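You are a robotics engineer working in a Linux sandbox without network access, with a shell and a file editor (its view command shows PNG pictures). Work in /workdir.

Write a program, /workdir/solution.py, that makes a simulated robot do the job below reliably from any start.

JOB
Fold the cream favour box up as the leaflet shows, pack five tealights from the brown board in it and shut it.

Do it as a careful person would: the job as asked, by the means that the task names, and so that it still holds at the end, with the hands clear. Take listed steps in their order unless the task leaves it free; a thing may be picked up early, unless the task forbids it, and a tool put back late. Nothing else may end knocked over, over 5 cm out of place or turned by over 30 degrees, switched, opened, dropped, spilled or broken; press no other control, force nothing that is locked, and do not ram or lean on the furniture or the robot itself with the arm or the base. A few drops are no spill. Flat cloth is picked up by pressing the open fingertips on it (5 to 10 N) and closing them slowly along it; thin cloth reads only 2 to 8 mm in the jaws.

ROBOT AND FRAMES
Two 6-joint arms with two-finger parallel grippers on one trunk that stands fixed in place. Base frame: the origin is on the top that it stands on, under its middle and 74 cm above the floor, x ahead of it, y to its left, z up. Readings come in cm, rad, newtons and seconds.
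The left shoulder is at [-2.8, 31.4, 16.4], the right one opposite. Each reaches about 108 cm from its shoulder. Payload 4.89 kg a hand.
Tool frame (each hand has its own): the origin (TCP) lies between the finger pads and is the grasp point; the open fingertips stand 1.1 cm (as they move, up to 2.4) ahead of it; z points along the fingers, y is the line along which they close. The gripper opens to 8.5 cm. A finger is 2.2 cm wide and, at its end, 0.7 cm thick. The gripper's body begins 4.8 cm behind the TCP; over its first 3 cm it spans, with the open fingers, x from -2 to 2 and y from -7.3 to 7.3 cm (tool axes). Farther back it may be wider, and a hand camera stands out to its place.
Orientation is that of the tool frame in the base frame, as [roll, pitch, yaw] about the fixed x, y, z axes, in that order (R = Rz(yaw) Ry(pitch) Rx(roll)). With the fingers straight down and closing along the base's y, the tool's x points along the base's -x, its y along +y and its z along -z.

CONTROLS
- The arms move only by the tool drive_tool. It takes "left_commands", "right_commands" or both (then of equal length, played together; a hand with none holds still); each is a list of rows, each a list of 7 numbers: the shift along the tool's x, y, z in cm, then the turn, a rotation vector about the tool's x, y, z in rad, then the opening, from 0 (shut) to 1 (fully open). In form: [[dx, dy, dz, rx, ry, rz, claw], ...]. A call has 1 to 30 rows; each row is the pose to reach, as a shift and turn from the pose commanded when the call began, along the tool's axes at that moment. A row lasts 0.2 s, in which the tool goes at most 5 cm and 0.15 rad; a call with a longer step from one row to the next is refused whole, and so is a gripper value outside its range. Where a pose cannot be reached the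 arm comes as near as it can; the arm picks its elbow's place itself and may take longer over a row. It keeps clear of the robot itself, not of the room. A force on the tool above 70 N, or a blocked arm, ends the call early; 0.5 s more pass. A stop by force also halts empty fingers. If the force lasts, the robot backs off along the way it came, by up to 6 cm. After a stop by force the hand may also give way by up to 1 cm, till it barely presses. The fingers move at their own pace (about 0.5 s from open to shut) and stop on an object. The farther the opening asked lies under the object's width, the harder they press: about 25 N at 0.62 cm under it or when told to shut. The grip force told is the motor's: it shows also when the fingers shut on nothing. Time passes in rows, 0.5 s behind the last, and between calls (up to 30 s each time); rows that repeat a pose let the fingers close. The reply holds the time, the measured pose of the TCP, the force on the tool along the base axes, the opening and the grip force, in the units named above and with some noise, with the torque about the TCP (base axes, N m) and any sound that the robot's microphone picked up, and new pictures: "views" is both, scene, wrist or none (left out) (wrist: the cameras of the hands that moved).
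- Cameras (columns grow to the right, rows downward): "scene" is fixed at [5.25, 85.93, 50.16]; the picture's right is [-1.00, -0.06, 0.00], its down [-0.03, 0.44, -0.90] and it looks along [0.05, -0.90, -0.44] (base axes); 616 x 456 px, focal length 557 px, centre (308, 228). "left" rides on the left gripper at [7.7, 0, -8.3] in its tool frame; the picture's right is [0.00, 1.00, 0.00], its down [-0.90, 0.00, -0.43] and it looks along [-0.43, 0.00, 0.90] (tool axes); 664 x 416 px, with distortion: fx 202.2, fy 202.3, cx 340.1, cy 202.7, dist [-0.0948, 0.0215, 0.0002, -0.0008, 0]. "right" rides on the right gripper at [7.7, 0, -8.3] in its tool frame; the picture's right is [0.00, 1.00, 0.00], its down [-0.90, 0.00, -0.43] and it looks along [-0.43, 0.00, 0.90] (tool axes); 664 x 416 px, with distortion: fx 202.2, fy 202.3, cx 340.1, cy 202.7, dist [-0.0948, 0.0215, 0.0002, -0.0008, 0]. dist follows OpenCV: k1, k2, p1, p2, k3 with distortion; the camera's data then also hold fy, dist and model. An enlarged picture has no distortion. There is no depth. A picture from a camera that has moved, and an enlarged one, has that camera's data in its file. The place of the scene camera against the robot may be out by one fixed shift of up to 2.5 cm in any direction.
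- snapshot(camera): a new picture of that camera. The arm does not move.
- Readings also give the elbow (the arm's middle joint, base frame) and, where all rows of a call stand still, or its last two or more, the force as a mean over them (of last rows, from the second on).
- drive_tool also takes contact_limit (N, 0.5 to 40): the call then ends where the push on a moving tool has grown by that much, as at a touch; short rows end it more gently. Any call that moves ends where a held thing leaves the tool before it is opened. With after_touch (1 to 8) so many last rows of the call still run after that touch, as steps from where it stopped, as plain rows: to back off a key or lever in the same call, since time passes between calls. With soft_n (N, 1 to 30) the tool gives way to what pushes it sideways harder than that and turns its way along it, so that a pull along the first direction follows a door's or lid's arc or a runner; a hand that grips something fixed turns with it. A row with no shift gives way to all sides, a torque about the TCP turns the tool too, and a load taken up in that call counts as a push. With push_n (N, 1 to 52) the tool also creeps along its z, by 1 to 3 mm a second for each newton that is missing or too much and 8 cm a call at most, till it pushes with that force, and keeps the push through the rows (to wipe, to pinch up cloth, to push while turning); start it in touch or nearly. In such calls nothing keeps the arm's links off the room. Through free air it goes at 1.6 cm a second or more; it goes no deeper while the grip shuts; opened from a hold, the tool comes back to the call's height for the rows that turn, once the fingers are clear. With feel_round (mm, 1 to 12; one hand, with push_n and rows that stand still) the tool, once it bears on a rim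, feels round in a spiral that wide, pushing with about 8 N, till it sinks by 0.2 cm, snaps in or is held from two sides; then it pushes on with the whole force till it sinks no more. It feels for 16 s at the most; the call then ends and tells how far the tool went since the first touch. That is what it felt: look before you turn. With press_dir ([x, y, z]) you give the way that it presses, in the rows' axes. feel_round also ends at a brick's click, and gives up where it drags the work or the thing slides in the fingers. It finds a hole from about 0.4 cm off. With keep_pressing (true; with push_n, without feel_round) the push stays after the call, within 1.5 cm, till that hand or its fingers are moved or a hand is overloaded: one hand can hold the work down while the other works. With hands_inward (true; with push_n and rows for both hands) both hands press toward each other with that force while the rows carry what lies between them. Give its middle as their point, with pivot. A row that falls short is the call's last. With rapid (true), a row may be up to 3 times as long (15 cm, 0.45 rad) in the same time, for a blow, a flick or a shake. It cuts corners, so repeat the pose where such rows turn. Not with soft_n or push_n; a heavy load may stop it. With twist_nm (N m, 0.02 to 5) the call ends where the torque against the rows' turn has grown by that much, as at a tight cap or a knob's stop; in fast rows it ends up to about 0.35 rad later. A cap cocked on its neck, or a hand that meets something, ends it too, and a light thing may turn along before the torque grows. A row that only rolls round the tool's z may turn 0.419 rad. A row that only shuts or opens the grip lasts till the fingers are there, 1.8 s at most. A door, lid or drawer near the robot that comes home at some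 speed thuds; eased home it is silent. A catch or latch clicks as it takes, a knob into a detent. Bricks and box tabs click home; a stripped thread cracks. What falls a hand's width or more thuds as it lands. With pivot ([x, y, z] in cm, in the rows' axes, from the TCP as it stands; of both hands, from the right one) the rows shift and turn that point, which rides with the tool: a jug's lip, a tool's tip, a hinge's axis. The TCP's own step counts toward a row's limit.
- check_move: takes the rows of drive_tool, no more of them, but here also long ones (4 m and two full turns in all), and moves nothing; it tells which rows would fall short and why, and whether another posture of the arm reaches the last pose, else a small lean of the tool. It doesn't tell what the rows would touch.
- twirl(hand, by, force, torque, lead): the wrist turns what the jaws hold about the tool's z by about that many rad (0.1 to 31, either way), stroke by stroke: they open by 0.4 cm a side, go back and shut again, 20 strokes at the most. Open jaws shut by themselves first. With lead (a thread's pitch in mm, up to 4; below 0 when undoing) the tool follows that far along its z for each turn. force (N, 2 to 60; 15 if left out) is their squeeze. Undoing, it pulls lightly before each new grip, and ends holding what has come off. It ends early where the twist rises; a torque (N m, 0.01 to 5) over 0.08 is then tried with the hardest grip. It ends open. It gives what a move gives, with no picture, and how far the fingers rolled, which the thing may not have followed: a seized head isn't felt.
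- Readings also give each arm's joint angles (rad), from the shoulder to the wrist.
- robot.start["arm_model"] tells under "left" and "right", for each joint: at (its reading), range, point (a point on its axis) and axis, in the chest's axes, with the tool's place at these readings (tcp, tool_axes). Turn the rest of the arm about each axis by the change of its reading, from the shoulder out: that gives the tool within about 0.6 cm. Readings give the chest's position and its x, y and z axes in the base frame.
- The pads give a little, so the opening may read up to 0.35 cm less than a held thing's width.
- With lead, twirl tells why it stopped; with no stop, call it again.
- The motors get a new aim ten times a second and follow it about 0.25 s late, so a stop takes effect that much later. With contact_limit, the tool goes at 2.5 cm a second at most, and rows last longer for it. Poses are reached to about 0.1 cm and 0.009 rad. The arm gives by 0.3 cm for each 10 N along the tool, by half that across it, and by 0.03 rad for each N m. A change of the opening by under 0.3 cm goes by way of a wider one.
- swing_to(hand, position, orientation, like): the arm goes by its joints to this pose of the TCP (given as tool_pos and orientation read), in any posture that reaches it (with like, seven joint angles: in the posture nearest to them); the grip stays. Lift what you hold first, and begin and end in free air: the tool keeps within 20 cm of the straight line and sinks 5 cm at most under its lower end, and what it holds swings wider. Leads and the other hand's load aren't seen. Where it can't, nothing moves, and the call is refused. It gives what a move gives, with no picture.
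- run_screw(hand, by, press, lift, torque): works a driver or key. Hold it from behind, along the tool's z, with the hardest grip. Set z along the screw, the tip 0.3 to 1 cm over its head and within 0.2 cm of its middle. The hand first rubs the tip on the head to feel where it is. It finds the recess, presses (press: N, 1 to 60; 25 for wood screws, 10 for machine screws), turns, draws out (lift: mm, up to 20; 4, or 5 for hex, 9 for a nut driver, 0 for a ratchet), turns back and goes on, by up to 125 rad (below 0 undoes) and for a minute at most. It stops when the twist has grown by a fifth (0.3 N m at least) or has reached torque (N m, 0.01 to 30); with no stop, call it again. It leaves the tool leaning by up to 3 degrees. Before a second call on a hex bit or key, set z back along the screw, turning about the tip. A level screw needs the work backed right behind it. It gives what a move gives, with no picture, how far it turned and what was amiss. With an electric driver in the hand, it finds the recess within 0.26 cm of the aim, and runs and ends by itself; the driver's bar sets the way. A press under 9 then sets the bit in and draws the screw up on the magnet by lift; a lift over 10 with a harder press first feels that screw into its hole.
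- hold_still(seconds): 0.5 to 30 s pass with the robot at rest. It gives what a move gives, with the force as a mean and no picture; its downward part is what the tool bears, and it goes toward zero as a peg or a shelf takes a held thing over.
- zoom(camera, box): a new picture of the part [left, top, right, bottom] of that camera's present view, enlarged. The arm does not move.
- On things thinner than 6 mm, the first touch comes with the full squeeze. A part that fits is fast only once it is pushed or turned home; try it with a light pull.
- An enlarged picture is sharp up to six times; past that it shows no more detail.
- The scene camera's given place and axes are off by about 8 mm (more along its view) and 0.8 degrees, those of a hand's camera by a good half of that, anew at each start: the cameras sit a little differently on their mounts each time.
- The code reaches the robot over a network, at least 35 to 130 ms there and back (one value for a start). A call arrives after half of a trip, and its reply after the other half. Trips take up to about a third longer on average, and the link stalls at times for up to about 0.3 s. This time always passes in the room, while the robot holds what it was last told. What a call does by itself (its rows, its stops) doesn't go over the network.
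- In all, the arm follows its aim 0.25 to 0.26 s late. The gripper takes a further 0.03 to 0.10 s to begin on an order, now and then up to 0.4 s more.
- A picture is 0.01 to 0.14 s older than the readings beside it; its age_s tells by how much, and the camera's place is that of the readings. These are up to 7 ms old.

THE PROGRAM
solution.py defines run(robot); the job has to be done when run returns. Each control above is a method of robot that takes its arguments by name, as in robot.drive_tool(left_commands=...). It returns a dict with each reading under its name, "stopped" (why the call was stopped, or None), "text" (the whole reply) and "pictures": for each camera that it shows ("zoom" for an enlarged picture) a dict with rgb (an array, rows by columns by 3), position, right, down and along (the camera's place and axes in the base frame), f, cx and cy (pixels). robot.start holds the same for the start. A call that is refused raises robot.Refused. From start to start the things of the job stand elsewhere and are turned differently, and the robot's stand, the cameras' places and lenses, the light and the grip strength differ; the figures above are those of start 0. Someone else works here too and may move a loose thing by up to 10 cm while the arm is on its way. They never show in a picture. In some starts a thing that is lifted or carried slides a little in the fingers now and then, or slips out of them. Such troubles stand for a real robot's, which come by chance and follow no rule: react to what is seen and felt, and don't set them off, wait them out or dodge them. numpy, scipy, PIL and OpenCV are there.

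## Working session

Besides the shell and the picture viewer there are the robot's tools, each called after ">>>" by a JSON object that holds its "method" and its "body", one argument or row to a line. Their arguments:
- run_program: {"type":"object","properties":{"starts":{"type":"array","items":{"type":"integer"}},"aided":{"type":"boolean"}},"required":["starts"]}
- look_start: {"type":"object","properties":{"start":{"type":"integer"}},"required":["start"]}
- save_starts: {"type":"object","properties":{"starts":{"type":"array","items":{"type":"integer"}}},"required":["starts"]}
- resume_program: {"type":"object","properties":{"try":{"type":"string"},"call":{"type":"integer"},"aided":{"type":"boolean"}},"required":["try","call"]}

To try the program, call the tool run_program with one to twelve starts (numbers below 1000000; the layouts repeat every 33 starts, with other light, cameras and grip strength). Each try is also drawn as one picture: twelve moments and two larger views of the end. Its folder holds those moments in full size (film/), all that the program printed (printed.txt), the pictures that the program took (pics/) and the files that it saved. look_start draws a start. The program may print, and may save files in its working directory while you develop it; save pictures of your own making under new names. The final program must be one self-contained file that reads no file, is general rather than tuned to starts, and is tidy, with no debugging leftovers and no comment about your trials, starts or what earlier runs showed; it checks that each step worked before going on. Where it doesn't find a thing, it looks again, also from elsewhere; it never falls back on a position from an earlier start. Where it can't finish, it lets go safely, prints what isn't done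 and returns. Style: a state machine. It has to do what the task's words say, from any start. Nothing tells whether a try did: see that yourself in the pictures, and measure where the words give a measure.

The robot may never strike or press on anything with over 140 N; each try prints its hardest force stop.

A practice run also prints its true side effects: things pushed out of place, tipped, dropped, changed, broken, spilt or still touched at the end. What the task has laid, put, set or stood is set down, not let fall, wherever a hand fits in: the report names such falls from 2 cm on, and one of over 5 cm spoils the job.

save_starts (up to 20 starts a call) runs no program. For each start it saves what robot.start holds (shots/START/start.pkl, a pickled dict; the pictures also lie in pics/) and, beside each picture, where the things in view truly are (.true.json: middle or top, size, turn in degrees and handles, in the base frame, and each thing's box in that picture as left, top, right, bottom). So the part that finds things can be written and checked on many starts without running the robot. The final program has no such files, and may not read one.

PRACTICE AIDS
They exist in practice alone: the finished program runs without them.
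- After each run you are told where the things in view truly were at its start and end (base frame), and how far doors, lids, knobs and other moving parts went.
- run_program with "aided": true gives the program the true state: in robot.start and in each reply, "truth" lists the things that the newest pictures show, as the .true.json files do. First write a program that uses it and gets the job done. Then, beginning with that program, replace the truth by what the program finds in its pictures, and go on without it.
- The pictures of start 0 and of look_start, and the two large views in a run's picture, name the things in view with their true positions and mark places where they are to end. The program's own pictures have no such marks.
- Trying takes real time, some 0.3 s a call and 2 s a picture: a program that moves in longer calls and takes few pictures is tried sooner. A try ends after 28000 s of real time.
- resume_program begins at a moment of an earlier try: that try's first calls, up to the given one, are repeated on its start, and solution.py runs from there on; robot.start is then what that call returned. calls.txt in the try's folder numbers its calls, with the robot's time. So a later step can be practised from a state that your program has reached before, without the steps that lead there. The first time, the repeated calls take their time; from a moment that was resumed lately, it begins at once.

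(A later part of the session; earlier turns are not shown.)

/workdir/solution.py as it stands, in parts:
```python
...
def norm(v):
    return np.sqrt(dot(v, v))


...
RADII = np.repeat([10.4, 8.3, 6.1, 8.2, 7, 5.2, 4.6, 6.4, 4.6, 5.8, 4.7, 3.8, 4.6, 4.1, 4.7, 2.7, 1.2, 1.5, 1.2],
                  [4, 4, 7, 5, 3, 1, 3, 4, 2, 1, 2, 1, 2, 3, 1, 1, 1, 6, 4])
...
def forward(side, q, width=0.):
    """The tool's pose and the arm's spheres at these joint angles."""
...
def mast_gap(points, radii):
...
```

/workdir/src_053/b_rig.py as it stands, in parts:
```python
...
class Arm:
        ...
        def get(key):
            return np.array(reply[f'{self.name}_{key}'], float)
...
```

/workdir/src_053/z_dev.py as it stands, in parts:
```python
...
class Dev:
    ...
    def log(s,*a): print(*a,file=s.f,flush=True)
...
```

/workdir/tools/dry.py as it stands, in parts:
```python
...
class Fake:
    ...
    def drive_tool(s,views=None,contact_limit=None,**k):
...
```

```bash
cd /workdir && cat src/d_plan.py src/e_fold.py; sed -n '45,51p;90,100p' runs/053_start376/log.txt | cut -c1-520
```

```text
# ---------------------------------------------------------------- planning the folds
# A Mark says where the working fingertip's leading corner is to be, in the box frame.

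Mark = namedtuple('Mark', 'point state width normal roll lean', defaults=(0., None, 0., 0.))
HOVER, WALL_HEIGHT, WALL_MIDDLE = 9, 5.6, -6.7
# How far a panel is bent, and where it then comes to rest.
BENDS = {**dict.fromkeys(SIDES, (161, 90)), **dict.fromkeys(EARS, (150, 87)),
         **dict.fromkeys(WINGS, (166, 92)), 'flap': (133, 76)}
LID_FLAT = {'back wall': 0, 'lid': 0}
FLAP_IN = 115  # bent so far, the flap passes well inside the front wall


def shifted_mark(mark, step):
    return mark._replace(point=mark.point + step)


def hovering(mark):
    return mark._replace(point=np.r_[mark.point[:2], max(HOVER, mark.point[2] + 3)])


class Task:
    """Something to do at the box. A stance is a vector of the choices left free, within self.bounds;
    self.swept are the box's points during the work."""

    leeway = 1.5  # added to the gap round the swept points

    def clearance(self, room, side, place, stances, floor):
        """The smallest gap that each stance leaves; those under floor need not be exact."""
        raise NotImplementedError

    def plan(self, room, place, rng):
        """The best (clearance, stance, working side) with the box at a place."""
        swept, best = room.box_gap(place[None], self.swept)[0] + self.leeway, (-20, None, 0)
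        for side in (1, -1) if place[1] > 0 else (-1, 1):
            if best[0] < min(1.9, swept) > 0:
                found = search(lambda stances, floor: self.clearance(room, side, place, stances, floor),
                               *self.bounds, rng, [600] + [160] * 11, 2.2, -5)
                best = max(best, (min(found[0], swept), found[1], side), key=lambda option: option[0])
        return best


class Ways:
    """Where the box can be slid to: a grid of places round the present one, and the cost of getting
    to each. The flat blank, which is dragged under the fingertips, cannot be turned."""

    def __init__(self, room):
        self.room, self.maps = room, {}
        turns = np.arange(-180, 181, 6) if standing_sides(room.state) else [0]
        self.places = room.box + vec(*np.meshgrid(1.5 * np.arange(-16, 17), 1.5 * np.arange(-24, 25), turns, indexing='ij'))
        self.here = 16, 24, len(turns) // 2
        gap = np.minimum(self.gaps(box_points(room.state)), room.table_gap(self.places) - 7)
        step = np.where(gap > min(.3, gap[self.here] - .3), 1 + 3 * np.maximum(1.5 - gap, 0), np.inf)
        self.cost = np.full(gap.shape, np.inf)
        self.cost[self.here] = 0
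        for _ in range(60):
            self.cost = np.minimum(self.cost, ndimage.minimum_filter(self.cost, 3, mode='nearest') + step)

    def gaps(self, points):
        """The room round these points of the box at every place, read from a half-centimetre map of each level."""
        levels, steps = np.round(points[:, 2]), np.arange(-140, 141) / 2
        cells = (self.room.box * [1, 1, 0] + vec(*np.meshgrid(steps, steps, indexing='ij'), 0)).reshape(-1, 3)
        for z in set(levels) - set(self.maps):
            self.maps[z] = self.room.box_gap(cells, z * Z[None]).reshape(len(steps), -1)
        indices = np.round(2 * to_world(self.places[0, 0] * Z, points)[..., :2]).astype(int) + 140
        return np.dstack([least(*(self.maps[z][i - 48:i + 49:3, j - 72:j + 73:3] for (i, j), z in zip(turned, levels)))
                          for turned in indices])

    def way_to(self, index):
        way, neighbours = [np.array(index)], np.indices((3, 3, 3)).reshape(3, -1).T - 1
        while self.cost[tuple(way[-1])] > 0:
            near = np.clip(way[-1] + neighbours, 0, np.subtract(self.cost.shape, 1))
            way.append(near[np.argmin(self.cost[tuple(near.T)] + .01 * norm(near - self.here))])
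        return self.places[tuple(np.array(way[::-1]).T)]

    def choices(self, task):
        """Ways to places worth trying for a task: near, roomy and well ahead of the robot, and unlike those tried."""
        x, y, _ = components(self.places)
        gap, index = self.gaps(task.swept) + task.leeway, self.here
        badness = np.where(gap < 1, np.inf, .04 * self.cost + .2 * np.maximum(22 - x, 0)
                           + .1 * np.maximum(abs(y) - 6, 0) + 2 * np.maximum(2.3 - gap, 0))
        while True:
            distance = norm((self.places - self.places[index]) * [1, 1, .25])
            badness += np.where(distance < 2.5, np.inf, 2 * np.maximum(1 - distance / 14, 0))
            index = np.unravel_index(badness.argmin(), badness.shape)
            if np.isinf(badness[index]):
                return
            yield self.way_to(index)


class Fold(Task):
    """A two-handed fold. Its stance: where along the edge the finger works, its lean outward and
    sideways, its roll; where the other hand presses, its lean and roll."""

    def __init__(self, name, out, marks, along=(0, 0), hold=(-6.5, 6.5, -4.5, 4.5), lean=(-10, -2),
                 rolls=(90, 270), offset=5., on_wall=False, guided=()):
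        self.name, self.out, self.across = name, out, cross(Z, out)
        self.marks, self.held = marks + [mark for mark, _ in guided], len(marks)
        self.guides = [point for _, point in guided]
        self.rolls, self.offset, self.on_wall = np.array(rolls, float), offset, on_wall
        self.hover = 5 if on_wall else HOVER
        self.bounds = np.array([along, lean, (-25, 25), (0, len(rolls) - .001), hold[:2], hold[2:],
                                (-.6, .6), (-.6, -.3 if on_wall else .6), (-180, 180)], float).T
        shapes = [box_points(mark.state) for mark in self.marks]
        self.swept = thinned(np.concatenate(shapes))
        self.shapes = [raised(shape) for shape in shapes]
        edges = thinned(np.concatenate(self.shapes[:self.held]))
        self.swept_held = raised(edges, 6.5) if on_wall else thinned(raised(np.r_[edges, edges * [1, 1, .6]]))

    def work(self, stance, mark):
        """The working hand's pose. As it rolls for a pinch, it also comes upright."""
        tilt = np.tan(np.radians(stance[..., 1:3] * [1 - mark.roll / 90, 1] + [mark.lean, 0]))
        roll = self.rolls[stance[..., 3].astype(int)] + mark.roll * np.sign(stance[..., 3] - 2)
        R = frame(-Z - tilt @ [self.out, self.across], rot_z(roll) @ self.out)
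        corners = TIP_CORNERS @ np.swapaxes(R, -1, -2)
        if mark.normal is None:
            lead = np.take_along_axis(corners, (corners @ (self.out + Z)).argmin(-1)[..., None, None], -2)[..., 0, :]
            lead = lead - mark.width / 2 * R[..., 1] * np.sign(R[..., 1] @ self.out)[..., None]
        else:
            reach = (corners @ mark.normal).max(-1) + np.maximum(0, -2 * R[..., 2] @ mark.normal)
            lead = reach[..., None] * mark.normal
        return tip_at(mark.point - lead + stance[..., :1] * abs(self.across), R, mark.width)

    @staticmethod
    def other_tip(stance, toward):
        """The other hand's axes, and its fingertip's corner that leads in a direction."""
        R = frame(-vec(stance[..., 6], stance[..., 7], 1), rot_z(stance[..., 8]) @ Y)
        corners = TIP_CORNERS @ np.swapaxes(R, -1, -2)
        return R, np.take_along_axis(corners, (corners @ toward).argmax(-1)[..., None, None], -2)[..., 0, :]

    def hold(self, stance, height=0.):
        """The other hand's pose as it presses on flat card, or with its lowest corner on the front wall."""
        R, lowest = self.other_tip(stance, -Z)
        point = vec(stance[..., 4], stance[..., 5], (WALL_HEIGHT if self.on_wall else CARD) + height)
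        return tip_at(point - lowest * [0, self.on_wall, 1], R, 0.)

    def guide(self, stance, point):
        """The other hand's pose as it pushes the lid's flap inward."""
        R, lead = self.other_tip(stance, Y - .2 * Z)
        return tip_at(point + stance[..., 4:5] * X - lead * [0, 1, 1], R, 0.)

    @staticmethod
    def reach(room, side, place, pose, shape, last):
        """An arm's spheres at a pose, the room round them, and its last joint's angle."""
        q, usable = inverse(side, pose_at(place, pose))
        spheres = forward(side, q, pose.w)[1]
        card = to_world(place, shape)
        hand = gaps(spheres[:, HAND:last], RADII[HAND:last], card, 0)
        gap = least(room.arm_gap(spheres), room.light_gap(spheres), shoulder_gap(spheres, card),
                    2 * hand if last is None else hand + 2)
        return spheres, np.where(usable, gap, -20), q[:, 5]

    def clearance(self, room, side, place, stances, floor):
        lean = norm(stances[:, 6:8])
        cost = .15 * lean ** 2 + 1e-4 * stances[:, 2] ** 2
        line = (self.marks[0].point + stances[:, :1] * abs(self.across)) @ self.across
        holder, gap, _ = self.reach(room, -side, place, self.hold(stances), self.swept_held, None)
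        gap = least(gap, 2.5, 9 - 10 * lean, 2 + self.offset - abs(stances[:, 4:6] @ self.across[:2] - line))
        gap = np.minimum(gap, self.reach(room, -side, place, self.hold(stances, self.hover), self.shapes[0], None)[1] + .7)
        gap = np.minimum(gap, room.table_gap(pose_at(place, self.hold(stances)).p) - .5)
        if self.marks[0].point[2] < 1:
            pose = pose_at(place, self.work(stances, self.marks[0]))
            tip = pose.p + tip_length(0) * pose.R[..., 2]
            gap = least(gap, room.table_gap(tip) - .5, 2 * (room.board_gap(tip) - 1.8))
        rows, rolls = np.arange(len(stances)), np.zeros(len(stances))
        for i, (mark, shape) in enumerate(zip(self.marks, self.shapes)):
            rows = rows[gap[rows] - cost[rows] > floor]
            if len(rows):
                worker, free, roll = self.reach(room, side, place, self.work(stances[rows], mark), shape, TIPS)
                free, rolls[rows] = np.where(i * abs(roll - rolls[rows]) > i * 3.2, -20, free), roll
                if i >= self.held:
                    holder[rows], room_left, _ = self.reach(
                        room, -side, place, self.guide(stances[rows], self.guides[i - self.held]), shape, TIPS)
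                    free = np.minimum(free, room_left)
                gap[rows] = least(gap[rows], free, arm_gap(worker, holder[rows]))
        return gap - cost


class Edge:
    """Marks for a finger that works at the free edge of a panel. Under upright the edge rests against
    the finger's side, past upright the fingertip bears on the panel's outer face."""

    def __init__(self, name, state):
        self.name, self.state, self.panel = name, state, PANELS[name]

    def bent(self, angle, wall):
        if self.name == 'inner wall':
            return {**self.state, 'front wall': wall, 'wall top': angle * .55, 'inner wall': angle * .45}
        if self.name == 'lid':
            return {**self.state, 'back wall': wall, 'lid': angle}
        state = {**self.state, self.name: angle}
        if self.name.endswith('side') and angle > 135:
            state.update({ear: 2 * (135 - angle) for ear in PANELS if PANELS[ear].parent == self.name})
        return state

    def __call__(self, angle, wall=0., overlap=1.1, push=0.):
        state, panel = self.bent(angle, wall), self.panel
        past = angle + wall > 90
        point = folded(self.name, panel.hinge + (panel.length - overlap * past) * panel.out, state)
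        if not past:
            point[2] = max(point[2] - overlap, .1 if angle and overlap > .5 else -.1)
        return Mark(point - push * panel.out, state)


def flap_fold(name, state):
    edge, now, top = Edge(name, {**state, **LID_FLAT} if name in LID_FLAPS else state), state.get(name, 0), BENDS[name][0]
    marks = [edge(now, push=-1), edge(60), edge(110), edge(top), hovering(edge(now, push=-1)), hovering(edge(75, push=-1))]
    along = (18.7, 20.7) if name.endswith('wing') else (-5, 5)
    hold = (-6.5, 6.5, -4.5, 4.5) if name.endswith('side') else (-6, 6, 13.5, 22)
    return Fold(name, edge.panel.out, marks, along, hold)


class PinchFold(Fold):
    """The fingers hold a standing panel from above, at a point of the blank, and turn with it."""

    def __init__(self, name, panel, point, up, state, angles, **options):
        self.panel, self.point, self.up, self.state = panel, point + CARD / 2 * Z, up, state
        self.now, self.top, self.rest = angles
        self.loose = self.mark(self.rest, 2.5)
        self.clear = shifted_mark(self.loose, -3 * self.loose.normal[:, 2])
        marks = [self.mark(self.now, 2.5), *(self.mark(angle) for angle in np.linspace(self.now, self.top, 5)[1:]),
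                 hovering(self.mark(self.now, 2.5)), hovering(self.clear), self.loose]
        super().__init__(name, up, marks, lean=(0, 0), rolls=(0, 180), offset=30, **options)

    def bent(self, angle):
        return {**self.state, self.name: angle}

    def mark(self, angle, width=0.):
        state = self.bent(angle)
        point, higher, beside = folded(self.panel, [self.point, self.point + self.up, self.point + Z], state)
        return Mark(point, state, width, frame(point - higher, beside - point))

    def work(self, stance, mark):
        lean = frame(vec(sind(stance[..., 2]), 0, cosd(stance[..., 2])), Y)
        R = mark.normal @ lean @ rot_z(self.rolls[stance[..., 3].astype(int)])
        return tip_at(mark.point, R, CARD)._replace(w=mark.width)


class EarFold(PinchFold):
    """Held like this, an ear does not push its side over."""

    def __init__(self, name, state):
        self.name, self.side = name, PANELS[name].parent
        up = PANELS[self.side].out
        hold = (-6.5, 6.5, -4.5, 10) if 'front' in name else (-6.5, 6.5, -10, 4.5)
        super().__init__(name, name, 11.7 * up + 10.3 * PANELS[name].out, up, state,
                         (state.get(name, 0), *BENDS[name]), hold=hold)

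    def bent(self, angle):
        return {**super().bent(angle), self.side: np.interp(angle - self.now, (0, 30), (self.state[self.side], 89))}


class BackFold(PinchFold):
    """Lifts the lid by a wing. That breaks the back wall's crease, which a push on the lid would not."""

    def __init__(self, wing, state):
        self.name, up = 'back wall', PANELS[wing].out
        super().__init__(self.name, wing, 10.3 * up + 19.6 * Y, up, state, (state.get(self.name, 0), 62, 28),
                         hold=(-7, 7, WALL_MIDDLE, WALL_MIDDLE), on_wall=True)


def crease_mark(state, *angles):
    """Shut fingers on the inner wall, so near its crease that the narrow wall top bends instead."""
    state = {**state, **dict(zip(FRONT, angles))}
    return Mark(folded('inner wall', PANELS['inner wall'].hinge - .7 * Y, state), state, roll=90)


def pinch_mark(state, y, z, width, lean=0.):
    """The inner finger's pad at (y, z), the outer one beyond the front wall."""
    return Mark(vec(0, y + .65, z), {**state, 'front wall': 90, 'wall top': 90, 'inner wall': 45}, width,
                roll=90, lean=lean)


def front_fold(state):
    edge, (wall, bend) = Edge('inner wall', state), front_angles(state)
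    first, behind = edge(bend, wall, push=-1), crease_mark(state, 20, 10, 5)
< truncated lines 276-408 >
...se) for pose in local])
        rig.travel(holder, pose_at(room.box, local[0]))
        self.eyes.confirm_box([holder], .9)
        down = [pose_at(room.box, pose) for pose in local]
        rig.play({holder: down[1:2]})
        touched = rig.play({holder: down[2:]}, wait=1, contact_limit=4) or holder.force[2] > 4
        if not touched or holder.pose.p[2] > down[2].p[2] + 1.5:
            raise Trouble('the card is not at the expected height')
        DEV.log(' touch', holder.pose.p[2] - down[2].p[2] - .7, holder.force)  #DEV
        holder.holding = True
        if fold.name in LID_FLAPS:
            room.state, room.worked = {**room.state, **LID_FLAT}, room.worked | set(LID_FLAT)
        for _ in range(2):
            sink = np.clip(((30 if fold.on_wall else 35) - holder.force[2]) / STIFFNESS, -.3, .8)
            rig.play({holder: [shifted(holder.aim, -sink * Z)]}, .4, wait=1)
        rig.travel(self.worker, self.poses([hovering(fold.marks[0])])[0])
        self.eyes.confirm_box(rig.arms, 1.2)
        if holder.force[2] < 14:
            raise Trouble('the hand that holds the box down has slipped')
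        room.worked |= {name for mark in fold.marks for name in mark.state if mark.state[name] != room.state.get(name, 0)}
        self.tries[fold.name] += 1

    def poses(self, marks, offset=0.):
        return [pose_at(self.room.box, self.fold.work(self.stance, mark._replace(point=mark.point + offset)))
                for mark in marks]

    def follow(self, marks, offset=0., **options):
        """Take the working finger through marks. Returns the force on it in the box's axes."""
        self.rig.play({self.worker: self.poses(marks, offset)}, **options)
        return self.worker.force @ rot_z(self.room.box[2])

    def let_go(self):
        holder = self.holder
        holder.holding = False
        self.rig.play({holder: [shifted(holder.aim, rise * Z) for rise in (.7, 1.4, self.fold.hover + .5)]})

    def press_edge(self, mark, offset, force):
        """Press the finger against a panel's edge. Returns the offset from the marks that gives this force."""
        out = self.fold.out
        for _ in range(4):
            push = self.follow([mark], offset, step=.6, wait=1) @ out
            DEV.say(self, 'preload')  #DEV
            offset = offset + out * (push - force) / STIFFNESS
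            if push > 4:
                return offset
        raise Trouble('the edge is not where it was seen')

    def lift_edge(self, edge, first_top):
        """Raise a flat panel's edge: press against it, carry it up by friction, and grip lower."""
        low = edge(0, overlap=.1, push=-.9)
        felt = self.follow([shifted_mark(low, 1.5 * Z), shifted_mark(low, .4 * Z), low], wait=1)
        offset = self.press_edge(edge(0, overlap=.1, push=.45), np.clip(felt[2] - 3, -4, 10) / STIFFNESS * Z, 16)
        angles = [a for a in (0, 0, 3, 7, 12, 17, 22, 28, 34, 41, 48) if a <= first_top]
        self.follow([edge(a, overlap=.1, push=.45) for a in angles], offset, wait=1)
        DEV.say(self, 'stroke 1')  #DEV
        overlap = .55 + .11 * edge.panel.length
        self.follow([edge(a, overlap=.1, push=-.8) for a in (first_top - 5, 22)] + [edge(12, 0, overlap, -1)], offset)
        offset = self.press_edge(edge(12, 0, overlap, .3), offset, 10)
        self.follow([edge(a, 0, overlap, .3) for a in (12, 17, 23, 29, 36, 43, 50)], offset)
        DEV.say(self, 'stroke 2')  #DEV

    def catch_edge(self, edge, angle, wall=0.):
        """Set the finger under the edge of a panel that already stands up."""
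        self.follow([shifted_mark(edge(angle, wall, push=-1.2), 2 * Z), edge(angle, wall, push=-1.2), edge(angle, wall)])

    def fold_flap(self, names):
        self.take_stance(lambda state: [flap_fold(name, state) for name in names])
        name = self.fold.name
        top, rest = BENDS[name]
        edge, now = Edge(name, self.room.state), self.room.state.get(name, 0)
        if now < 20:
            self.lift_edge(edge, 34)
        else:
            self.catch_edge(edge, min(now - 5, 75))
        self.follow([edge(a) for a in np.linspace(np.clip(now, 55, 80), top, 14)], wait=1)
        self.rig.call('hold_still', seconds=9)
        DEV.say(self, 'over')  #DEV
        away = edge(rest - 15, push=-1)
        self.follow([edge(a) for a in np.linspace(top, rest, 7)] + [away, hovering(away)])
        self.room.state = {**edge.bent(min(top, 155), 0), name: rest}
        self.let_go()

    def pinch_fold(self, make_folds):
        self.take_stance(make_folds)
        fold = self.fold
        self.follow([shifted_mark(fold.mark(fold.now, 2.5), 3 * Z)])
        if self.rig.play({self.worker: self.poses([fold.mark(fold.now, 2.5)])}, contact_limit=8):
            raise Trouble('a finger met the card')
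        self.follow([fold.mark(fold.now)], wait=3)
        DEV.say(self, 'gripped')  #DEV
        self.follow([fold.mark(angle) for angle in np.linspace(fold.now, fold.top, 20)], wait=1)
        self.rig.call('hold_still', seconds=8)
        DEV.say(self, 'ear over' if 'ear' in fold.name else 'lifted back')  #DEV
        self.follow([fold.mark(angle) for angle in np.linspace(fold.top, fold.rest, 9)])
        self.follow([fold.loose], wait=2)
        self.follow([fold.clear, hovering(fold.clear)])
        self.room.state = fold.bent(fold.rest)
        self.let_go()

    def turn_ear(self, names):
        self.pinch_fold(lambda state: [EarFold(name, state) for name in names])

    def raise_back(self):
        self.pinch_fold(lambda state: [BackFold(wing, state) for wing in WINGS])

    def fold_front(self):
        self.take_stance(lambda state: [front_fold(state)])
        state = self.room.state
        if front_closed(state):
            self.straddle(state)
        elif state.get('front wall', 0) < 30:
            self.raise_front(state)
            self.roll_over(state, 42, 22, 18)
        else:
            self.roll_over(state, *(state.get(name, 0) for name in FRONT))
        self.tuck_tabs(state)
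        self.room.state = {**state, **LATCHED}
        self.let_go()

    def raise_front(self, state):
        edge, (wall, bend) = Edge('inner wall', state), front_angles(state)
        if wall + bend < 15:
            self.lift_edge(edge, 48)
        else:
            self.catch_edge(edge, bend - 5, wall)
        self.follow([edge(a, wall) for a in (56, 63, 70)] + [edge(70, a) for a in np.linspace(wall, 86, 11)], wait=15)
        DEV.say(self, 'up')  #DEV
        self.follow([edge(*angles) for angles in ((58, 80), (48, 70), (38, 58), (28, 45), (20, 33), (12, 25))])
        behind = hovering(crease_mark(state, 20, 10, 5))
        self.follow([behind._replace(roll=roll, width=0.) for roll in range(0, 91, 15)])

    def roll_over(self, state, wall, top, inner):
        """Push the front wall upright and bend its top square; bent less, it would keep the tabs out of
        their slots. The fingers stay shut meanwhile, as a single one would curl. Then, while the inner
        finger keeps the wall up, the outer one comes down behind it."""
        behind = crease_mark(state, 20, 10, 5)
        rising = np.linspace([wall - 10, top, inner], [91, max(top, 35), max(inner, 28)], 7)
        self.follow([hovering(behind), behind] + [crease_mark(state, *angles) for angles in rising]
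                    + [crease_mark(state, 92, angle, 28) for angle in (55, 75)], wait=1)
        DEV.say(self, 'crease')  #DEV
        for y, wait in ((-5.95, 1), (-5.6, 8)):
            self.follow([pinch_mark(state, y, 6.05, 0.)], step=.4, wait=2)
            DEV.say(self, 'relax')  #DEV
            self.follow([pinch_mark(state, -5.9, 4.5, 0.)], step=.4, wait=wait)
            DEV.say(self, 'flat')  #DEV
        self.follow([pinch_mark(state, -5.8, *mark) for mark in (
            (5.1, 0.), (5.7, 0.), (6.2, 0.), (6.2, .9), (6.2, 1.9), (6.2, 2.8), (6.2, 2.8), (6.2, 2.8, 15), (6.2, 2.8, 30))])
        DEV.say(self, 'trap')  #DEV
        self.follow([pinch_mark(state, *mark) for mark in (
            (-5.1, 6.2, 2.8, 30), (-4.45, 6.2, 2.8, 30), (-3.9, 5.9, 3.2, 25), (-3.4, 5.6, 3.6, 20),
            (-2.76, 5.1, 4.1, 10), (-2.6, 4.4, 4.22, 0))])
        DEV.say(self, 'catch')  #DEV
        self.follow([pinch_mark(state, y, z, y + 6.86) for y, z in ((-2.85, 3.4), (-3.25, 2.5), (-3.7, 1.8))])

    def straddle(self, state):
        """Set the fingers on either side of the doubled front wall."""
        self.follow([hovering(pinch_mark(state, -4.2, 7.5, 4.))], wait=2)
        self.follow([pinch_mark(state, -4.2, z, 3.4) for z in (4, 2)])

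    def tuck_tabs(self, state):
        """Pinch the two walls together low down, where the fingers have most leverage, then press the tabs home."""
        def pinch(*points):
            self.follow([pinch_mark(state, y, z, y + 6.86) for y, z in points], wait=1)

        self.rig.sounds = ''
        for attempt in range(3):
            if attempt:
                self.straddle(state)
            for _ in range(3):
                pinch((-4.2, 1.35))
                DEV.say(self, 'low')  #DEV
                pinch((-4.7, 1.3), (-5.3, 1.45), (-5.9, 1.6))
                self.follow([pinch_mark(state, -6.38, 1.7, 0.)], wait=3)
                DEV.say(self, 'shut')  #DEV
                if self.worker.pose.w < 1.15:
                    break
            else:
                raise Trouble('the inner wall does not come down')
            self.follow([pinch_mark(state, -6.05, z, .65) for z in (1.6, 1.3, 1 - .2 * attempt)], wait=2)
            DEV.say(self, 'down')  #DEV
            self.follow([pinch_mark(state, -5, 1.2, 2.7)], wait=2)
            DEV.say(self, 'loose')  #DEV
            self.follow([pinch_mark(state, -5, 7.5, 2.7)])
            if self.rig.sounds.count('click') < 2:
                self.follow([pinch_mark(state, -6.2, 7.5, 0.)], wait=2)
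                self.follow([pinch_mark(state, -6.2, z, 0.) for z in (6.2, 5.7, 5.3, 5, 4.6 - .2 * attempt)], wait=2)
                DEV.say(self, 'home')  #DEV
                self.follow([pinch_mark(state, -6.2, z, 0.) for z in (6, 7.5)])
            self.clicked = 'click' in self.rig.sounds
            if self.clicked:
                break
        self.follow([hovering(pinch_mark(state, -5, 7.5, 0.))])

    def shut_lid(self):
        """The back wall comes up first, so that the wings pass over the ears. The other hand then bends
        the flap in past the front wall; its spring against that wall is what keeps the lid shut."""
        self.take_stance(lambda state: [lid_fold(state)])
        state, rig, helper = self.room.state, self.rig, self.holder
        edge, start = Edge('lid', state), (state.get('lid', 0), state.get('back wall', 0), 3.5)

        def guide(*points):
            return [pose_at(self.room.box, self.fold.guide(self.stance, point)) for point in points]

        self.follow([edge(*start, -2), edge(*start)])
        upright = max(start[0], 12), 92, 1.9
        self.follow([edge(*mark) for mark in np.linspace(start, upright, 6)[1:]]
                    + [lid_mark(state, angle) for angle in np.linspace(upright[0], 44, 7)[1:]], step=1.2)
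        rig.call('hold_still', seconds=9)
        DEV.say(self, 'lid 44')  #DEV
        helper.holding = False
        rig.play({helper: [shifted(helper.aim, rise * Z) for rise in (.6, 1, 1.4)]}, wait=1)
        rig.play({helper: guide(vec(0, -9.5, 6.5), vec(0, -9.5, 11.5))})
        DEV.say(self, 'lid free')  #DEV
        rig.play({self.worker: self.poses([lid_mark(state, angle) for angle in (48, 52, 56)])}, contact_limit=12)
        DEV.say(self, 'lid 56')  #DEV
        rig.play({helper: guide(*(flap_point(56, angle) for angle in np.linspace(min(state['flap'] - 10, 90), FLAP_IN, 6)))}, wait=1)
        DEV.say(self, 'lid bent')  #DEV
        for angle, distance in ((62, 3), (68, 2.8), (74, 2.1)):
            rig.play({self.worker: self.poses([lid_mark(state, angle)]), helper: guide(flap_point(angle, FLAP_IN, distance))}, contact_limit=12)
            DEV.say(self, f'lid guided {angle}')  #DEV
        rig.play({helper: guide(vec(0, -7.5, 7), vec(0, -11, 10))})
        DEV.say(self, 'lid alone')  #DEV
        for angle in (82, 88, 91):
            rig.play({self.worker: self.poses([lid_mark(state, angle)])}, contact_limit=12)
            DEV.say(self, f'lid {angle}')  #DEV
        rig.call('hold_still', seconds=3)
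        self.room.state = {**state, **SHUT}
        self.follow([hovering(lid_mark(state, 90))])

    def press_lid(self):
        """Push a lid down again that stands ajar with its flap inside."""
        rig, room = self.rig, self.room
        paths = [[pose_at(room.box, tip_at(vec(0, -3, z), rot_z(yaw) @ frame(-Z, Y), 0.)) for z in (14, WALL_HEIGHT - .4)]
                 for yaw in range(0, 360, 45)]
        self.tries['pressing'] += 1
        _, arm, path = max(((rig.path_gap(arm, path), arm, path) for arm in rig.arms for path in paths), key=lambda option: option[0])
        rig.make_way(arm, path)
        rig.travel(arm, path[0])
        self.eyes.confirm_box([arm], 1.5)
        rig.play({arm: path[1:]}, contact_limit=12)
        rig.call('hold_still', seconds=8)
        rig.play({arm: path[:1]})
        room.state, room.worked, self.worker = {**room.state, **SHUT}, set(LID_FLAT), arm


 plan left front ear 2.5 1 [  0.     0.    -7.99   0.61   3.14  -4.5    0.29  -0.27 149.5 ]
  confirm v10 d=[-0.02  0.    0.02] q=0.73 e=[-0.01 -0.03 -0.43]
   stop: stopped in row 1 (left hand): the force on the tool changed by as much as was asked; the commanded pose now lies on the row's line, as far along as the tool got |  [ 0.59  0.02  2.57  2.57  1.2  -1.41]
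 touch -0.025877615429943157 [-0.4  0.1  0.5]
  confirm v11 d=[-0.09 -0.08 -0.43] q=0.57 e=[-0.1  -0.21 -0.86]
   stop: stopped in row 1 (left hand): the force on the tool passed its limit at 70 N (the readings are from after the stop); the commanded pose is now the measured one |  [ 0.58  0.02  2.57  2.58  1.19 -1.42] [0.81 0.04 2.38 2.47 1.72 1.21]
TROUBLE stopped in row 1 (left hand): the force on the tool passed its limit at 70 N (the readings are from after the stop); the commanded pose is now the measured one
 plan left front ear 2.5 1 [   0.      0.     -2.34    0.      4.47   -1.64    0.24    0.05 -173.14]
  confirm v19 d=[0.09 0.01 0.07] q=0.78 e=[-0.01 -0.12 -0.22]
   stop: stopped in row 1 (left hand): the force on the tool changed by as much as was asked; the commanded pose now lies on the row's line, as far along as the tool got |  [ 0.84 -0.01  2.66  2.88  1.47 -0.51]
 touch -0.03517740615989662 [0.8 0.5 0.8]
  confirm v20 d=[-0.06 -0.02 -0.19] q=0.67 e=[-0.07 -0.14 -0.41]
  [168] gripped f [-0.9  0.3 -0.3] w 0.25 z 3.17 hf 35.9  
  [171] ear over f [3.4 2.5 0.2] w 0.27 z 3.19 hf 36.5  
== inspect [175] t=356.1 cpu=36 real=379
[178] t=361.7 cpu=36 real=384 v21 right [14.98  1.42 94.24] e=[-0.02 -0.08  0.24] q=0.77 left side=90/90 left front ear=86/88
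  still leaflet 0.45 0.96
  still board 0.36 0.91
```

```bash
cd /workdir && sed -n '78,95p' runs/053_start376/calls.txt | cut -c1-250; ls runs/053_start376 runs/053_start376/pics | head -40
```

```text
78 178.4 s drive_tool
79 178.4 s snapshot
80 180.3 s drive_tool
81 180.3 s snapshot
82 181.3 s drive_tool
83 183.4 s drive_tool
84 184.7 s drive_tool
85 185.8 s drive_tool
86 189.2 s drive_tool
87 189.3 s snapshot
88 189.3 s snapshot
89 190.2 s drive_tool
90 191.9 s drive_tool
91 193.2 s drive_tool
92 194.8 s drive_tool
93 196.3 s drive_tool
94 198.1 s drive_tool
95 202.3 s drive_tool
runs/053_start376:
calls.txt
film
film.png
log.txt
pics
printed.txt
solution.py
v001.pkl
v002.pkl
v003.pkl
v004.pkl
v005.pkl
v006.pkl
v007.pkl
v008.pkl
v009.pkl
v010.pkl
v011.pkl
v012.pkl
v013.pkl
v014.pkl
v015.pkl
v016.pkl
v017.pkl
v018.pkl
v019.pkl
v020.pkl
v021.pkl
v022.pkl
v023.pkl
v024.pkl
v025.pkl
v026.pkl
v027.pkl
v028.pkl
v029.pkl
v030.pkl
v031.pkl
v032.pkl
```

```bash
cd /workdir && cat > tmp/q1.py <<'E'
import numpy as np, sys
sys.path.insert(0,'/workdir')
import solution as S, re
np.set_printoptions(precision=2,suppress=True)
for line in open('runs/053_start376/log.txt'):
    if 'stop:' in line and '70 N' in line:
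        a,b=[np.array(x.split(),float) for x in re.findall(r'\[([^\]]*)\]',line)[-2:]]
        pa,sa=S.forward(-1,a); pb,sb=S.forward(1,b,2.5)
        d=np.linalg.norm(sa[:,None]-sb[None],axis=-1)-S.RADII[:,None]-S.RADII[None]
        print(a,b,pa.p,pb.p)
        for k in np.argsort(d.ravel())[:4]:
            i,j=np.unravel_index(k,d.shape); print('  ',i,j,d[i,j].round(2),sa[i],sb[j])
        for s,n in((sa,'L'),(sb,'R')):
            m=[S.mast_gap(s[i:i+1],S.RADII[i:i+1]) for i in range(len(s))]
            i=int(np.argmin(m[8:]))+8; print('  mast',n,i,m[i],s[i])
E
python3 tmp/q1.py; cat runs/053_start376/printed.txt | head -20; cat src/z_dev.py; ls runs/053_start376/pics | head -30 | tr '\n' ' '
```

```text
[ 0.58  0.02  2.57  2.58  1.19 -1.42] [0.81 0.04 2.38 2.47 1.72 1.21] [19.8   6.19  2.94] [25.64 -7.15  6.03]
   42 47 5.54 [21.75  8.7  13.52] [26.61 -1.98 13.22]
   42 43 5.61 [21.75  8.7  13.52] [16.86 -3.35 14.04]
   50 47 6.31 [25.62  6.12  8.74] [26.61 -1.98 13.22]
   41 47 6.51 [21.64  8.85 11.02] [26.61 -1.98 13.22]
  mast L 47 10.705707550048828 [16.77 10.29  9.39]
  mast R 43 6.656130599975586 [16.86 -3.35 14.04]
[ 0.52  0.12  2.4   2.15  1.13 -1.08] [0.76 0.03 2.39 2.45 1.65 1.15] [19.66  6.84  2.7 ] [25.55 -7.57  5.64]
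   42 47 4.7 [25.22  8.15 12.16] [26.94 -2.59 12.89]
   42 46 5.75 [25.22  8.15 12.16] [26.72 -3.62 10.71]
   41 47 6.37 [23.97  8.65 10.04] [26.94 -2.59 12.89]
   40 47 6.6 [26.14  9.56 13.73] [26.94 -2.59 12.89]
  mast L 47 10.954222679138184 [18.71  8.22 10.75]
  mast R 43 7.357771682739258 [17.28 -4.11 14.31]
[ 0.81  0.03  2.64  2.9   1.39 -0.42] [0.81 0.04 2.4  2.49 1.73 1.18] [16.76  4.96  3.06] [25.4  -7.75  5.56]
   42 43 3.92 [16.8   7.2  13.88] [16.47 -4.11 13.47]
   41 43 4.95 [16.54  7.45 11.39] [16.47 -4.11 13.47]
   40 43 6.19 [16.44  8.7  15.58] [16.47 -4.11 13.47]
   42 44 6.59 [16.8   7.2  13.88] [18.56 -4.89 16.48]
  mast L 47 3.8012514114379883 [11.94  5.35  9.71]
  mast R 43 6.372502136230469 [16.47 -4.11 13.47]
turn_ear: stopped in row 1 (left hand): the force on the tool passed its limit at 70 N (the readings are from after the stop); the commanded pose is now the measured one
turn_ear: stopped in row 1 (left hand): the force on the tool passed its limit at 70 N (the readings are from after the stop); the commanded pose is now the measured one
turn_ear: stopped in row 1 (left hand): the force on the tool passed its limit at 70 N (the readings are from after the stop); the commanded pose is now the measured one
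The box is folded, packed and shut.
import pickle, time, os
np.set_printoptions(precision=2, suppress=True, linewidth=200)
class Dev:
    def __init__(s): s.f=open('log.txt','a'); s.n=0; s.truth={}; s.seen={}; s.tl=[]; s.t=0; s.k=0; s.last={}; s.text=''; s.t0=time.time(); s.rig=None
    def log(s,*a): print(*a,file=s.f,flush=True)
    def clock(s): return f'[{s.n}] t={s.t} cpu={time.process_time():.0f} real={time.time()-s.t0:.0f}'
    def trouble(s,e):
        import traceback; s.log('TROUBLE',str(e)[:300] if isinstance(e,Trouble) else 'BUG '+traceback.format_exc())
    def extra(s,r):
        keys=('head pan','stops so far','time','left_','right_','chest','left joints','right joints','stopped in row')
        return ' | '.join(l for l in r['text'].split('\n') if not l.startswith(keys))[:200]
    def called(s,name,r):
        s.n+=1; s.t=r.get('time',s.t); s.text=r['text']
        if name=='drive_tool' and not r['stopped'] and s.extra(r): s.log('   note:',s.extra(r))
        if r.get('pictures'):
            T=r.get('truth') or []
            s.seen={t['name'].replace('cream favour ','').replace('box ','').replace('lid wing','wing').replace('lid flap','flap').replace('tuck flap','flap'):t for t in T}; s.truth.update(s.seen)
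            s.tl=[t for t in T if t['name']=='tealight']
    def ang(s): return {k:t['now'] for k,t in s.seen.items() if 'now' in t}
    def place(s,n): t=s.truth[n]; return np.array([*t['centre'][:2],t['yaw']],float)
    def err(s,place):
        if 'box' not in s.seen: return ''
        e=place-s.place('box'); e[2]=(e[2]+180)%360-180; return f'e={e}'+' BADPOSE'*int(norm(e*[1,1,.25])>.45)
    def changes(s):
        a=s.ang(); c={k:v for k,v in a.items() if abs(v-s.last.get(k,0))>1.5}; s.last.update(c); return ' '.join(f'{k}={v}' for k,v in c.items())
    def keep(s,tag,views,rig,**more):
        s.k+=1; room=rig.room; pickle.dump(dict(tag=tag,pictures={v.arm.name:v.picture for v in views},truth=s.truth,seen=list(s.seen),tl=s.tl,q=[a.q for a in rig.arms],poses=[tuple(a.pose) for a in rig.arms],
            cams={a.name:(a.camera_error,a.white) for a in rig.arms},state=dict(room.state),box=room.box,worked=room.worked,board=room.board,leaflet=room.leaflet,**more),open(f'v{s.k:03d}.pkl','wb'))
    def viewed(s,eyes,views,place,state):
        s.keep('view',views,eyes.rig,fit=(place,state),before=eyes.seen_state); tr=s.ang()
        got=' '.join(f'{k}={state.get(k,0):.0f}'+(f'/{tr[k]:.0f}'+'!!'*int(abs(tr[k]-state.get(k,0))>8) if k in tr else '') for k in PANELS if k in eyes.room.worked or abs(state.get(k,0)-eyes.seen_state.get(k,0))>5 or abs(state.get(k,0)-tr.get(k,state.get(k,0)))>8)
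        s.changes(); s.log(s.clock(),f'v{s.k}',views[0].arm.name,place,s.err(place),f'q={eyes.model.quality(views,place,state):.2f}',got)
    def confirmed(s,eyes,views,place):
        s.keep('confirm',views,eyes.rig); s.log(f'  confirm v{s.k} d={place-eyes.room.box} q={eyes.model.quality(views,place,eyes.room.state):.2f}',s.err(place))
    def lit(s,expected,lights):
        c=[np.array(t['centre']) for t in s.tl]; l=lights[norm(lights-expected).argmin()] if len(lights) else expected*np.nan
        s.log('  light d',l-expected,'e',min((l-x for x in c),key=norm) if c else '')
    def say(s,f,tag):
        a=f.worker; force=a.force@rot_z(f.room.box[2]); n=s.n; ex=s.extra(dict(text=s.text)); ch=''
        if s.verbose(tag): s.keep(tag,[f.eyes.view(a)],f.rig); ch=s.changes()
        s.log(f'  [{n}]',tag,'f',np.round([force@f.fold.out,force@f.fold.across,force[2]],1),'w',a.pose.w,'z',round(a.pose.p[2]+tip_length(a.pose.w)*a.pose.R[2,2],2),'hf',f.holder.force[2],ch,ex)
    def verbose(s,tag): return tag in ('up','crease','flat','trap','catch','shut','loose','lid 44','lid bent','lid alone','lid 91')
DEV=Dev()
000_left.json 000_left.png 000_right.json 000_right.png 000_scene.json 000_scene.png 007_left.json 007_left.png 008_right.json 008_right.png 015_left.json 015_left.png 016_right.json 016_right.png 019_left.json 019_left.png 021_left.json 021_left.png 025_right.json 025_right.png 028_right.json 028_right.png 032_left.json 032_left.png 035_left.json 035_left.png 044_left.json 044_left.png 045_right.json 045_right.png 
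```

```bash
cd /workdir && cat > solution.py <<'E'
import numpy as np
from PIL import Image
def run(robot):
    def show(tag,r):
        print(tag,r.get('time'),'L',r['left_tool_pos'],r['left_ft_force'],r['left_wrist_torque'],'R',r['right_tool_pos'],r['right_ft_force'],r['right_gripper_width'],r['stopped'])
    show('start',robot.start)
    for c in ('scene','right','left'):
        Image.fromarray(robot.snapshot(camera=c)['pictures'][c]['rgb']).save(f'a_{c}.png')
    r=robot.drive_tool(left_commands=[[0,0,0,0,0,0,0]]*4,right_commands=[[0,0,-.3,0,0,0,0]]*4,views='none'); show('shut',r); print(r['text'][-300:])
    for c in ('scene','right','left'):
        Image.fromarray(robot.snapshot(camera=c)['pictures'][c]['rgb']).save(f'b_{c}.png')
E
```

```text
(no output)
```

>>> {"method": "resume_program", "body": {
  "try": "053_start376",
  "call": 90,
  "aided": true
}}

```text
start 376: the program ran to its end; ended at 194 s after 7 calls; force stops 0; side effects: favour is still touched; favour left front ear is still touched; picture: runs/054_start376/film.png
truly, at the start (base frame, cm): cream favour box middle [10.6, 17.2, 0.2], turned 156.0 degrees; tealight middle [24.1, -26.3, 1.9], turned -59.0 degrees; cream favour box inside top [10.5, 17.1, 0.3], turned 156.0 degrees; tealight middle [16.3, -21.3, 1.9], turned -93.0 degrees; tealight middle [8.1, -25.4, 1.9], turned -110.0 degrees; tealight middle [24.5, -17.3, 1.9], turned -76.0 degrees; tealight middle [8.6, -16.4, 1.9], turned -127.0 degrees; box leaflet middle [45.1, 1.5, 13.3], turned -85.0 degrees; cream favour box left side middle [21.0, 12.7, 0.2], turned to -0.0 degrees (shut 90.0, open 0.0); cream favour box left back ear middle [17.2, 4.2, 0.2], turned to 0.0 degrees (shut 90.0,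 open 0.0); cream favour box left front ear middle [24.7, 21.1, 0.2], turned to -0.0 degrees (shut 90.0, open 0.0); cream favour box left lid wing middle [12.5, -3.7, 0.2], turned to 0.0 degrees (shut 90.0, open 0.0)
truly, at the end (base frame, cm): cream favour box middle [15.0, 1.9, 0.2], turned 96.0 degrees; tealight middle [24.1, -26.3, 1.9], turned -59.0 degrees; cream favour box inside top [14.9, 1.9, 0.3], turned 96.0 degrees; tealight middle [16.3, -21.3, 1.9], turned -93.0 degrees; tealight middle [8.1, -25.4, 1.9], turned -110.0 degrees; tealight middle [24.5, -17.3, 1.9], turned -76.0 degrees; tealight middle [8.6, -16.4, 1.9], turned -127.0 degrees; cream favour box left front ear middle [24.9, -7.1, 2.8], turned to -29.7 degrees (shut 90.0, open 0.0); cream favour box front wall middle [24.3, 3.0, 0.2], turned to 0.3 degrees (shut 90.0, open 0.0); cream favour box right side middle [14.1, 10.5, 2.8], turned to 91.9 degrees (shut 90.0, open 0.0); cream favour box right front ear middle [22.7, 13.0, 2.8], turned to -32.5 degrees (shut 90.0, open 0.0); cream favour box wall top middle [27.3, 3.3, 0.2], turned to -0.0 degrees (shut 90.0, open 0.0); cream favour box left side middle [16.0, -6.6, 2.8], turned to 90.3 degrees (shut 90.0, open 0.0); cream favour box inner wall middle [30.2, 3.6, 0.2], turned to -0.0 degrees (shut 90.0, open 0.0); cream favour box back wall middle [5.8, 0.9, 0.2], turned to 0.1 degrees (shut 90.0, open 0.0); cream favour box right back ear middle [5.2, 11.1, 2.8], turned to -32.5 degrees (shut 90.0, open 0.0)
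truly, parts that move: cream favour box left side turns from 90 (shut) to 0 (open) degrees: -0 at the start, -0 to 154.1 on the way, 90.3 at the end; cream favour box left back ear turns from 90 (shut) to 0 (open) degrees: 0 at the start, -56.3 to 0 on the way, -29.9 at the end; cream favour box left front ear turns from 90 (shut) to 0 (open) degrees: -0 at the start, -56.4 to -0 on the way, -29.7 at the end; cream favour box left lid wing turns from 90 (shut) to 0 (open) degrees: 0 at the start, 0 to 0 on the way, 0 at the end; cream favour box back wall turns from 90 (shut) to 0 (open) degrees: -0 at the start, -0 to 0.1 on the way, 0.1 at the end; cream favour box lid turns from 90 (shut) to 0 (open) degrees: -0 at the start, -0.1 to -0 on the way, -0.1 at the end; cream favour box right back ear turns from 90 (shut) to 0 (open) degrees: 0 at the start, -60 to 0.3 on the way, -32.5 at the end; cream favour box right side turns from 90 (shut) to 0 (open) degrees: -0 at the start, -0 to 155.2 on the way, 91.9 at the end
start 191.9 L [19.52, 6.23, 2.84] [-6.5, -2.1, 34.2] [-0.06, 0.15, -0.02] R [25.33, -7.39, 5.73] [0.9, -0.8, 0.7] 2.49 None
shut 193.9 L [19.54, 6.21, 2.84] [-5.7, -2.9, 33.0] [-0.01, 0.15, 0.0] R [25.47, -7.3, 5.98] [2.9, 3.9, 0.3] 0.3 None
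bow: [6.56, -40.34, 58.94]
left joints allow a turn about the tool's z of: [1.571, -4.363]
right joints allow a turn about the tool's z of: [1.745, -4.189]
chest position: [0.01, -0.01, 16.4]
chest axes: [[1.0, 0.0, 0.0002], [0.0, 1.0, 0.0001], [-0.0002, -0.0001, 1.0]]
head pan, tilt: [0.178, 1.133]
```

```bash
cd /workdir && sed -i 's/\[0,0,-.3,0,0,0,0\]/[0,0,0,0,0,0,0]/' solution.py && sed -i 's/; print(r\[.text.\]\[-300:\])//' solution.py && python3 -c "
from PIL import Image
ims=[Image.open(f'runs/054_start376/{n}.png') for n in ('a_scene','a_right','b_right','a_left')]
m=Image.new('RGB',(1328,872))
for i,im in enumerate(ims): m.paste(im,((i%2)*664,(i//2)*456))
m.save('tmp/m1.png')"
```

```text
(no output)
```

View /workdir/tmp/m1.png

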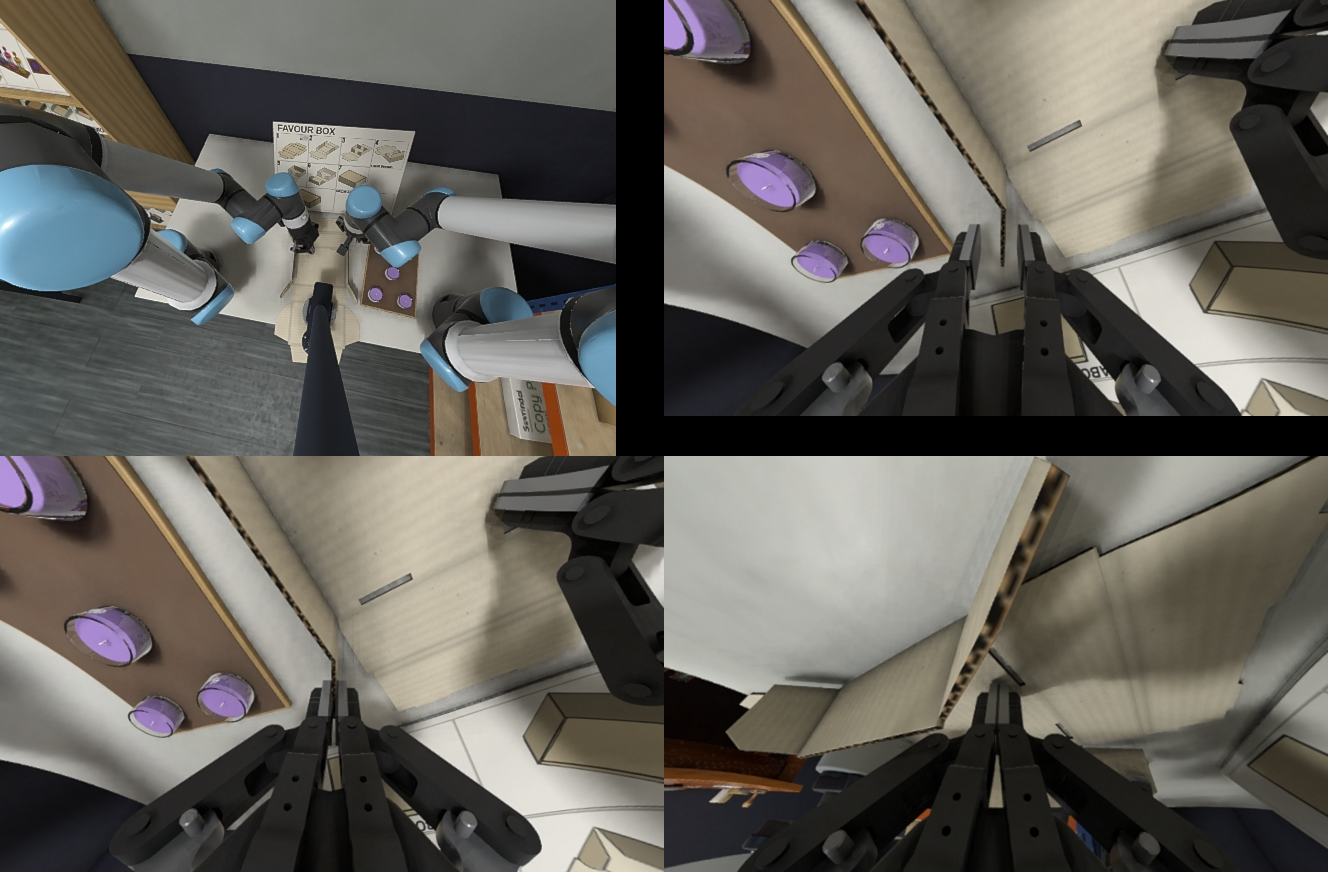

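>>> {"method": "resume_program", "body": {
  "try": "053_start376",
  "call": 90,
  "aided": true
}}

```text
start 376: the program ran to its end; ended at 194 s after 7 calls; force stops 1, the hardest at 70 N; side effects: favour is still touched; favour left front ear is still touched; picture: runs/055_start376/film.png
truly, at the start (base frame, cm): cream favour box middle [10.6, 17.2, 0.2], turned 156.0 degrees; tealight middle [24.1, -26.3, 1.9], turned -59.0 degrees; cream favour box inside top [10.5, 17.1, 0.3], turned 156.0 degrees; tealight middle [16.3, -21.3, 1.9], turned -93.0 degrees; tealight middle [8.1, -25.4, 1.9], turned -110.0 degrees; tealight middle [24.5, -17.3, 1.9], turned -76.0 degrees; tealight middle [8.6, -16.4, 1.9], turned -127.0 degrees; box leaflet middle [45.1, 1.5, 13.3], turned -85.0 degrees; cream favour box left side middle [21.0, 12.7, 0.2], turned to -0.0 degrees (shut 90.0, open 0.0); cream favour box left back ear middle [17.2, 4.2, 0.2], turned to 0.0 degrees (shut 90.0, open 0.0); cream favour box left front ear middle [24.7, 21.1, 0.2], turned to -0.0 degrees (shut 90.0, open 0.0); cream favour box left lid wing middle [12.5, -3.7, 0.2], turned to 0.0 degrees (shut 90.0, open 0.0)
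truly, at the end (base frame, cm): cream favour box middle [15.0, 1.9, 0.2], turned 96.0 degrees; tealight middle [24.1, -26.3, 1.9], turned -59.0 degrees; cream favour box inside top [14.8, 1.9, 0.3], turned 96.0 degrees; tealight middle [16.3, -21.3, 1.9], turned -93.0 degrees; tealight middle [8.1, -25.4, 1.9], turned -110.0 degrees; tealight middle [24.5, -17.3, 1.9], turned -76.0 degrees; tealight middle [8.6, -16.4, 1.9], turned -127.0 degrees; cream favour box left front ear middle [24.9, -7.1, 2.8], turned to -28.8 degrees (shut 90.0, open 0.0); cream favour box front wall middle [24.3, 2.9, 0.2], turned to 0.2 degrees (shut 90.0, open 0.0); cream favour box right side middle [14.1, 10.4, 2.8], turned to 91.8 degrees (shut 90.0, open 0.0); cream favour box right front ear middle [22.7, 12.9, 2.9], turned to -32.5 degrees (shut 90.0, open 0.0); cream favour box wall top middle [27.3, 3.2, 0.2], turned to -0.0 degrees (shut 90.0, open 0.0); cream favour box left side middle [15.9, -6.7, 2.8], turned to 90.3 degrees (shut 90.0, open 0.0); cream favour box inner wall middle [30.2, 3.5, 0.2], turned to -0.0 degrees (shut 90.0, open 0.0); cream favour box back wall middle [5.7, 0.9, 0.2], turned to -0.1 degrees (shut 90.0, open 0.0); cream favour box right back ear middle [5.2, 11.1, 2.9], turned to -32.5 degrees (shut 90.0, open 0.0)
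truly, parts that move: cream favour box left side turns from 90 (shut) to 0 (open) degrees: -0 at the start, -0 to 90.9 on the way, 90.3 at the end; cream favour box left back ear turns from 90 (shut) to 0 (open) degrees: 0 at the start, 0 to 0 on the way, 0 at the end; cream favour box left front ear turns from 90 (shut) to 0 (open) degrees: -0 at the start, -29.9 to -0 on the way, -28.8 at the end; cream favour box left lid wing turns from 90 (shut) to 0 (open) degrees: 0 at the start, 0 to 0 on the way, 0 at the end; cream favour box front wall turns from 90 (shut) to 0 (open) degrees: 0.2 at the start, 0.2 to 0.2 on the way, 0.2 at the end; cream favour box right side turns from 90 (shut) to 0 (open) degrees: 91.9 at the start, 91.8 to 91.9 on the way, 91.8 at the end; cream favour box right front ear turns from 90 (shut) to 0 (open) degrees: -32.5 at the start, -32.5 to -32.5 on the way, -32.5 at the end; cream favour box wall top turns from 90 (shut) to 0 (open) degrees: -0 at the start, -0 to -0 on the way, -0 at the end
start 191.9 L [19.52, 6.23, 2.84] [-6.5, -2.1, 34.2] [-0.06, 0.15, -0.02] R [25.33, -7.39, 5.73] [0.9, -0.8, 0.7] 2.49 None
shut 193.8 L [19.49, 6.2, 2.92] [0.5, 0.8, 2.9] [0.04, -0.02, -0.01] R [25.38, -7.27, 5.73] [0.6, 0.2, 0.3] 0.26 stopped in row 1 (left hand): the force on the tool passed its limit at 70 N (the readings are from after the stop); the commanded pose is now the measured one
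```

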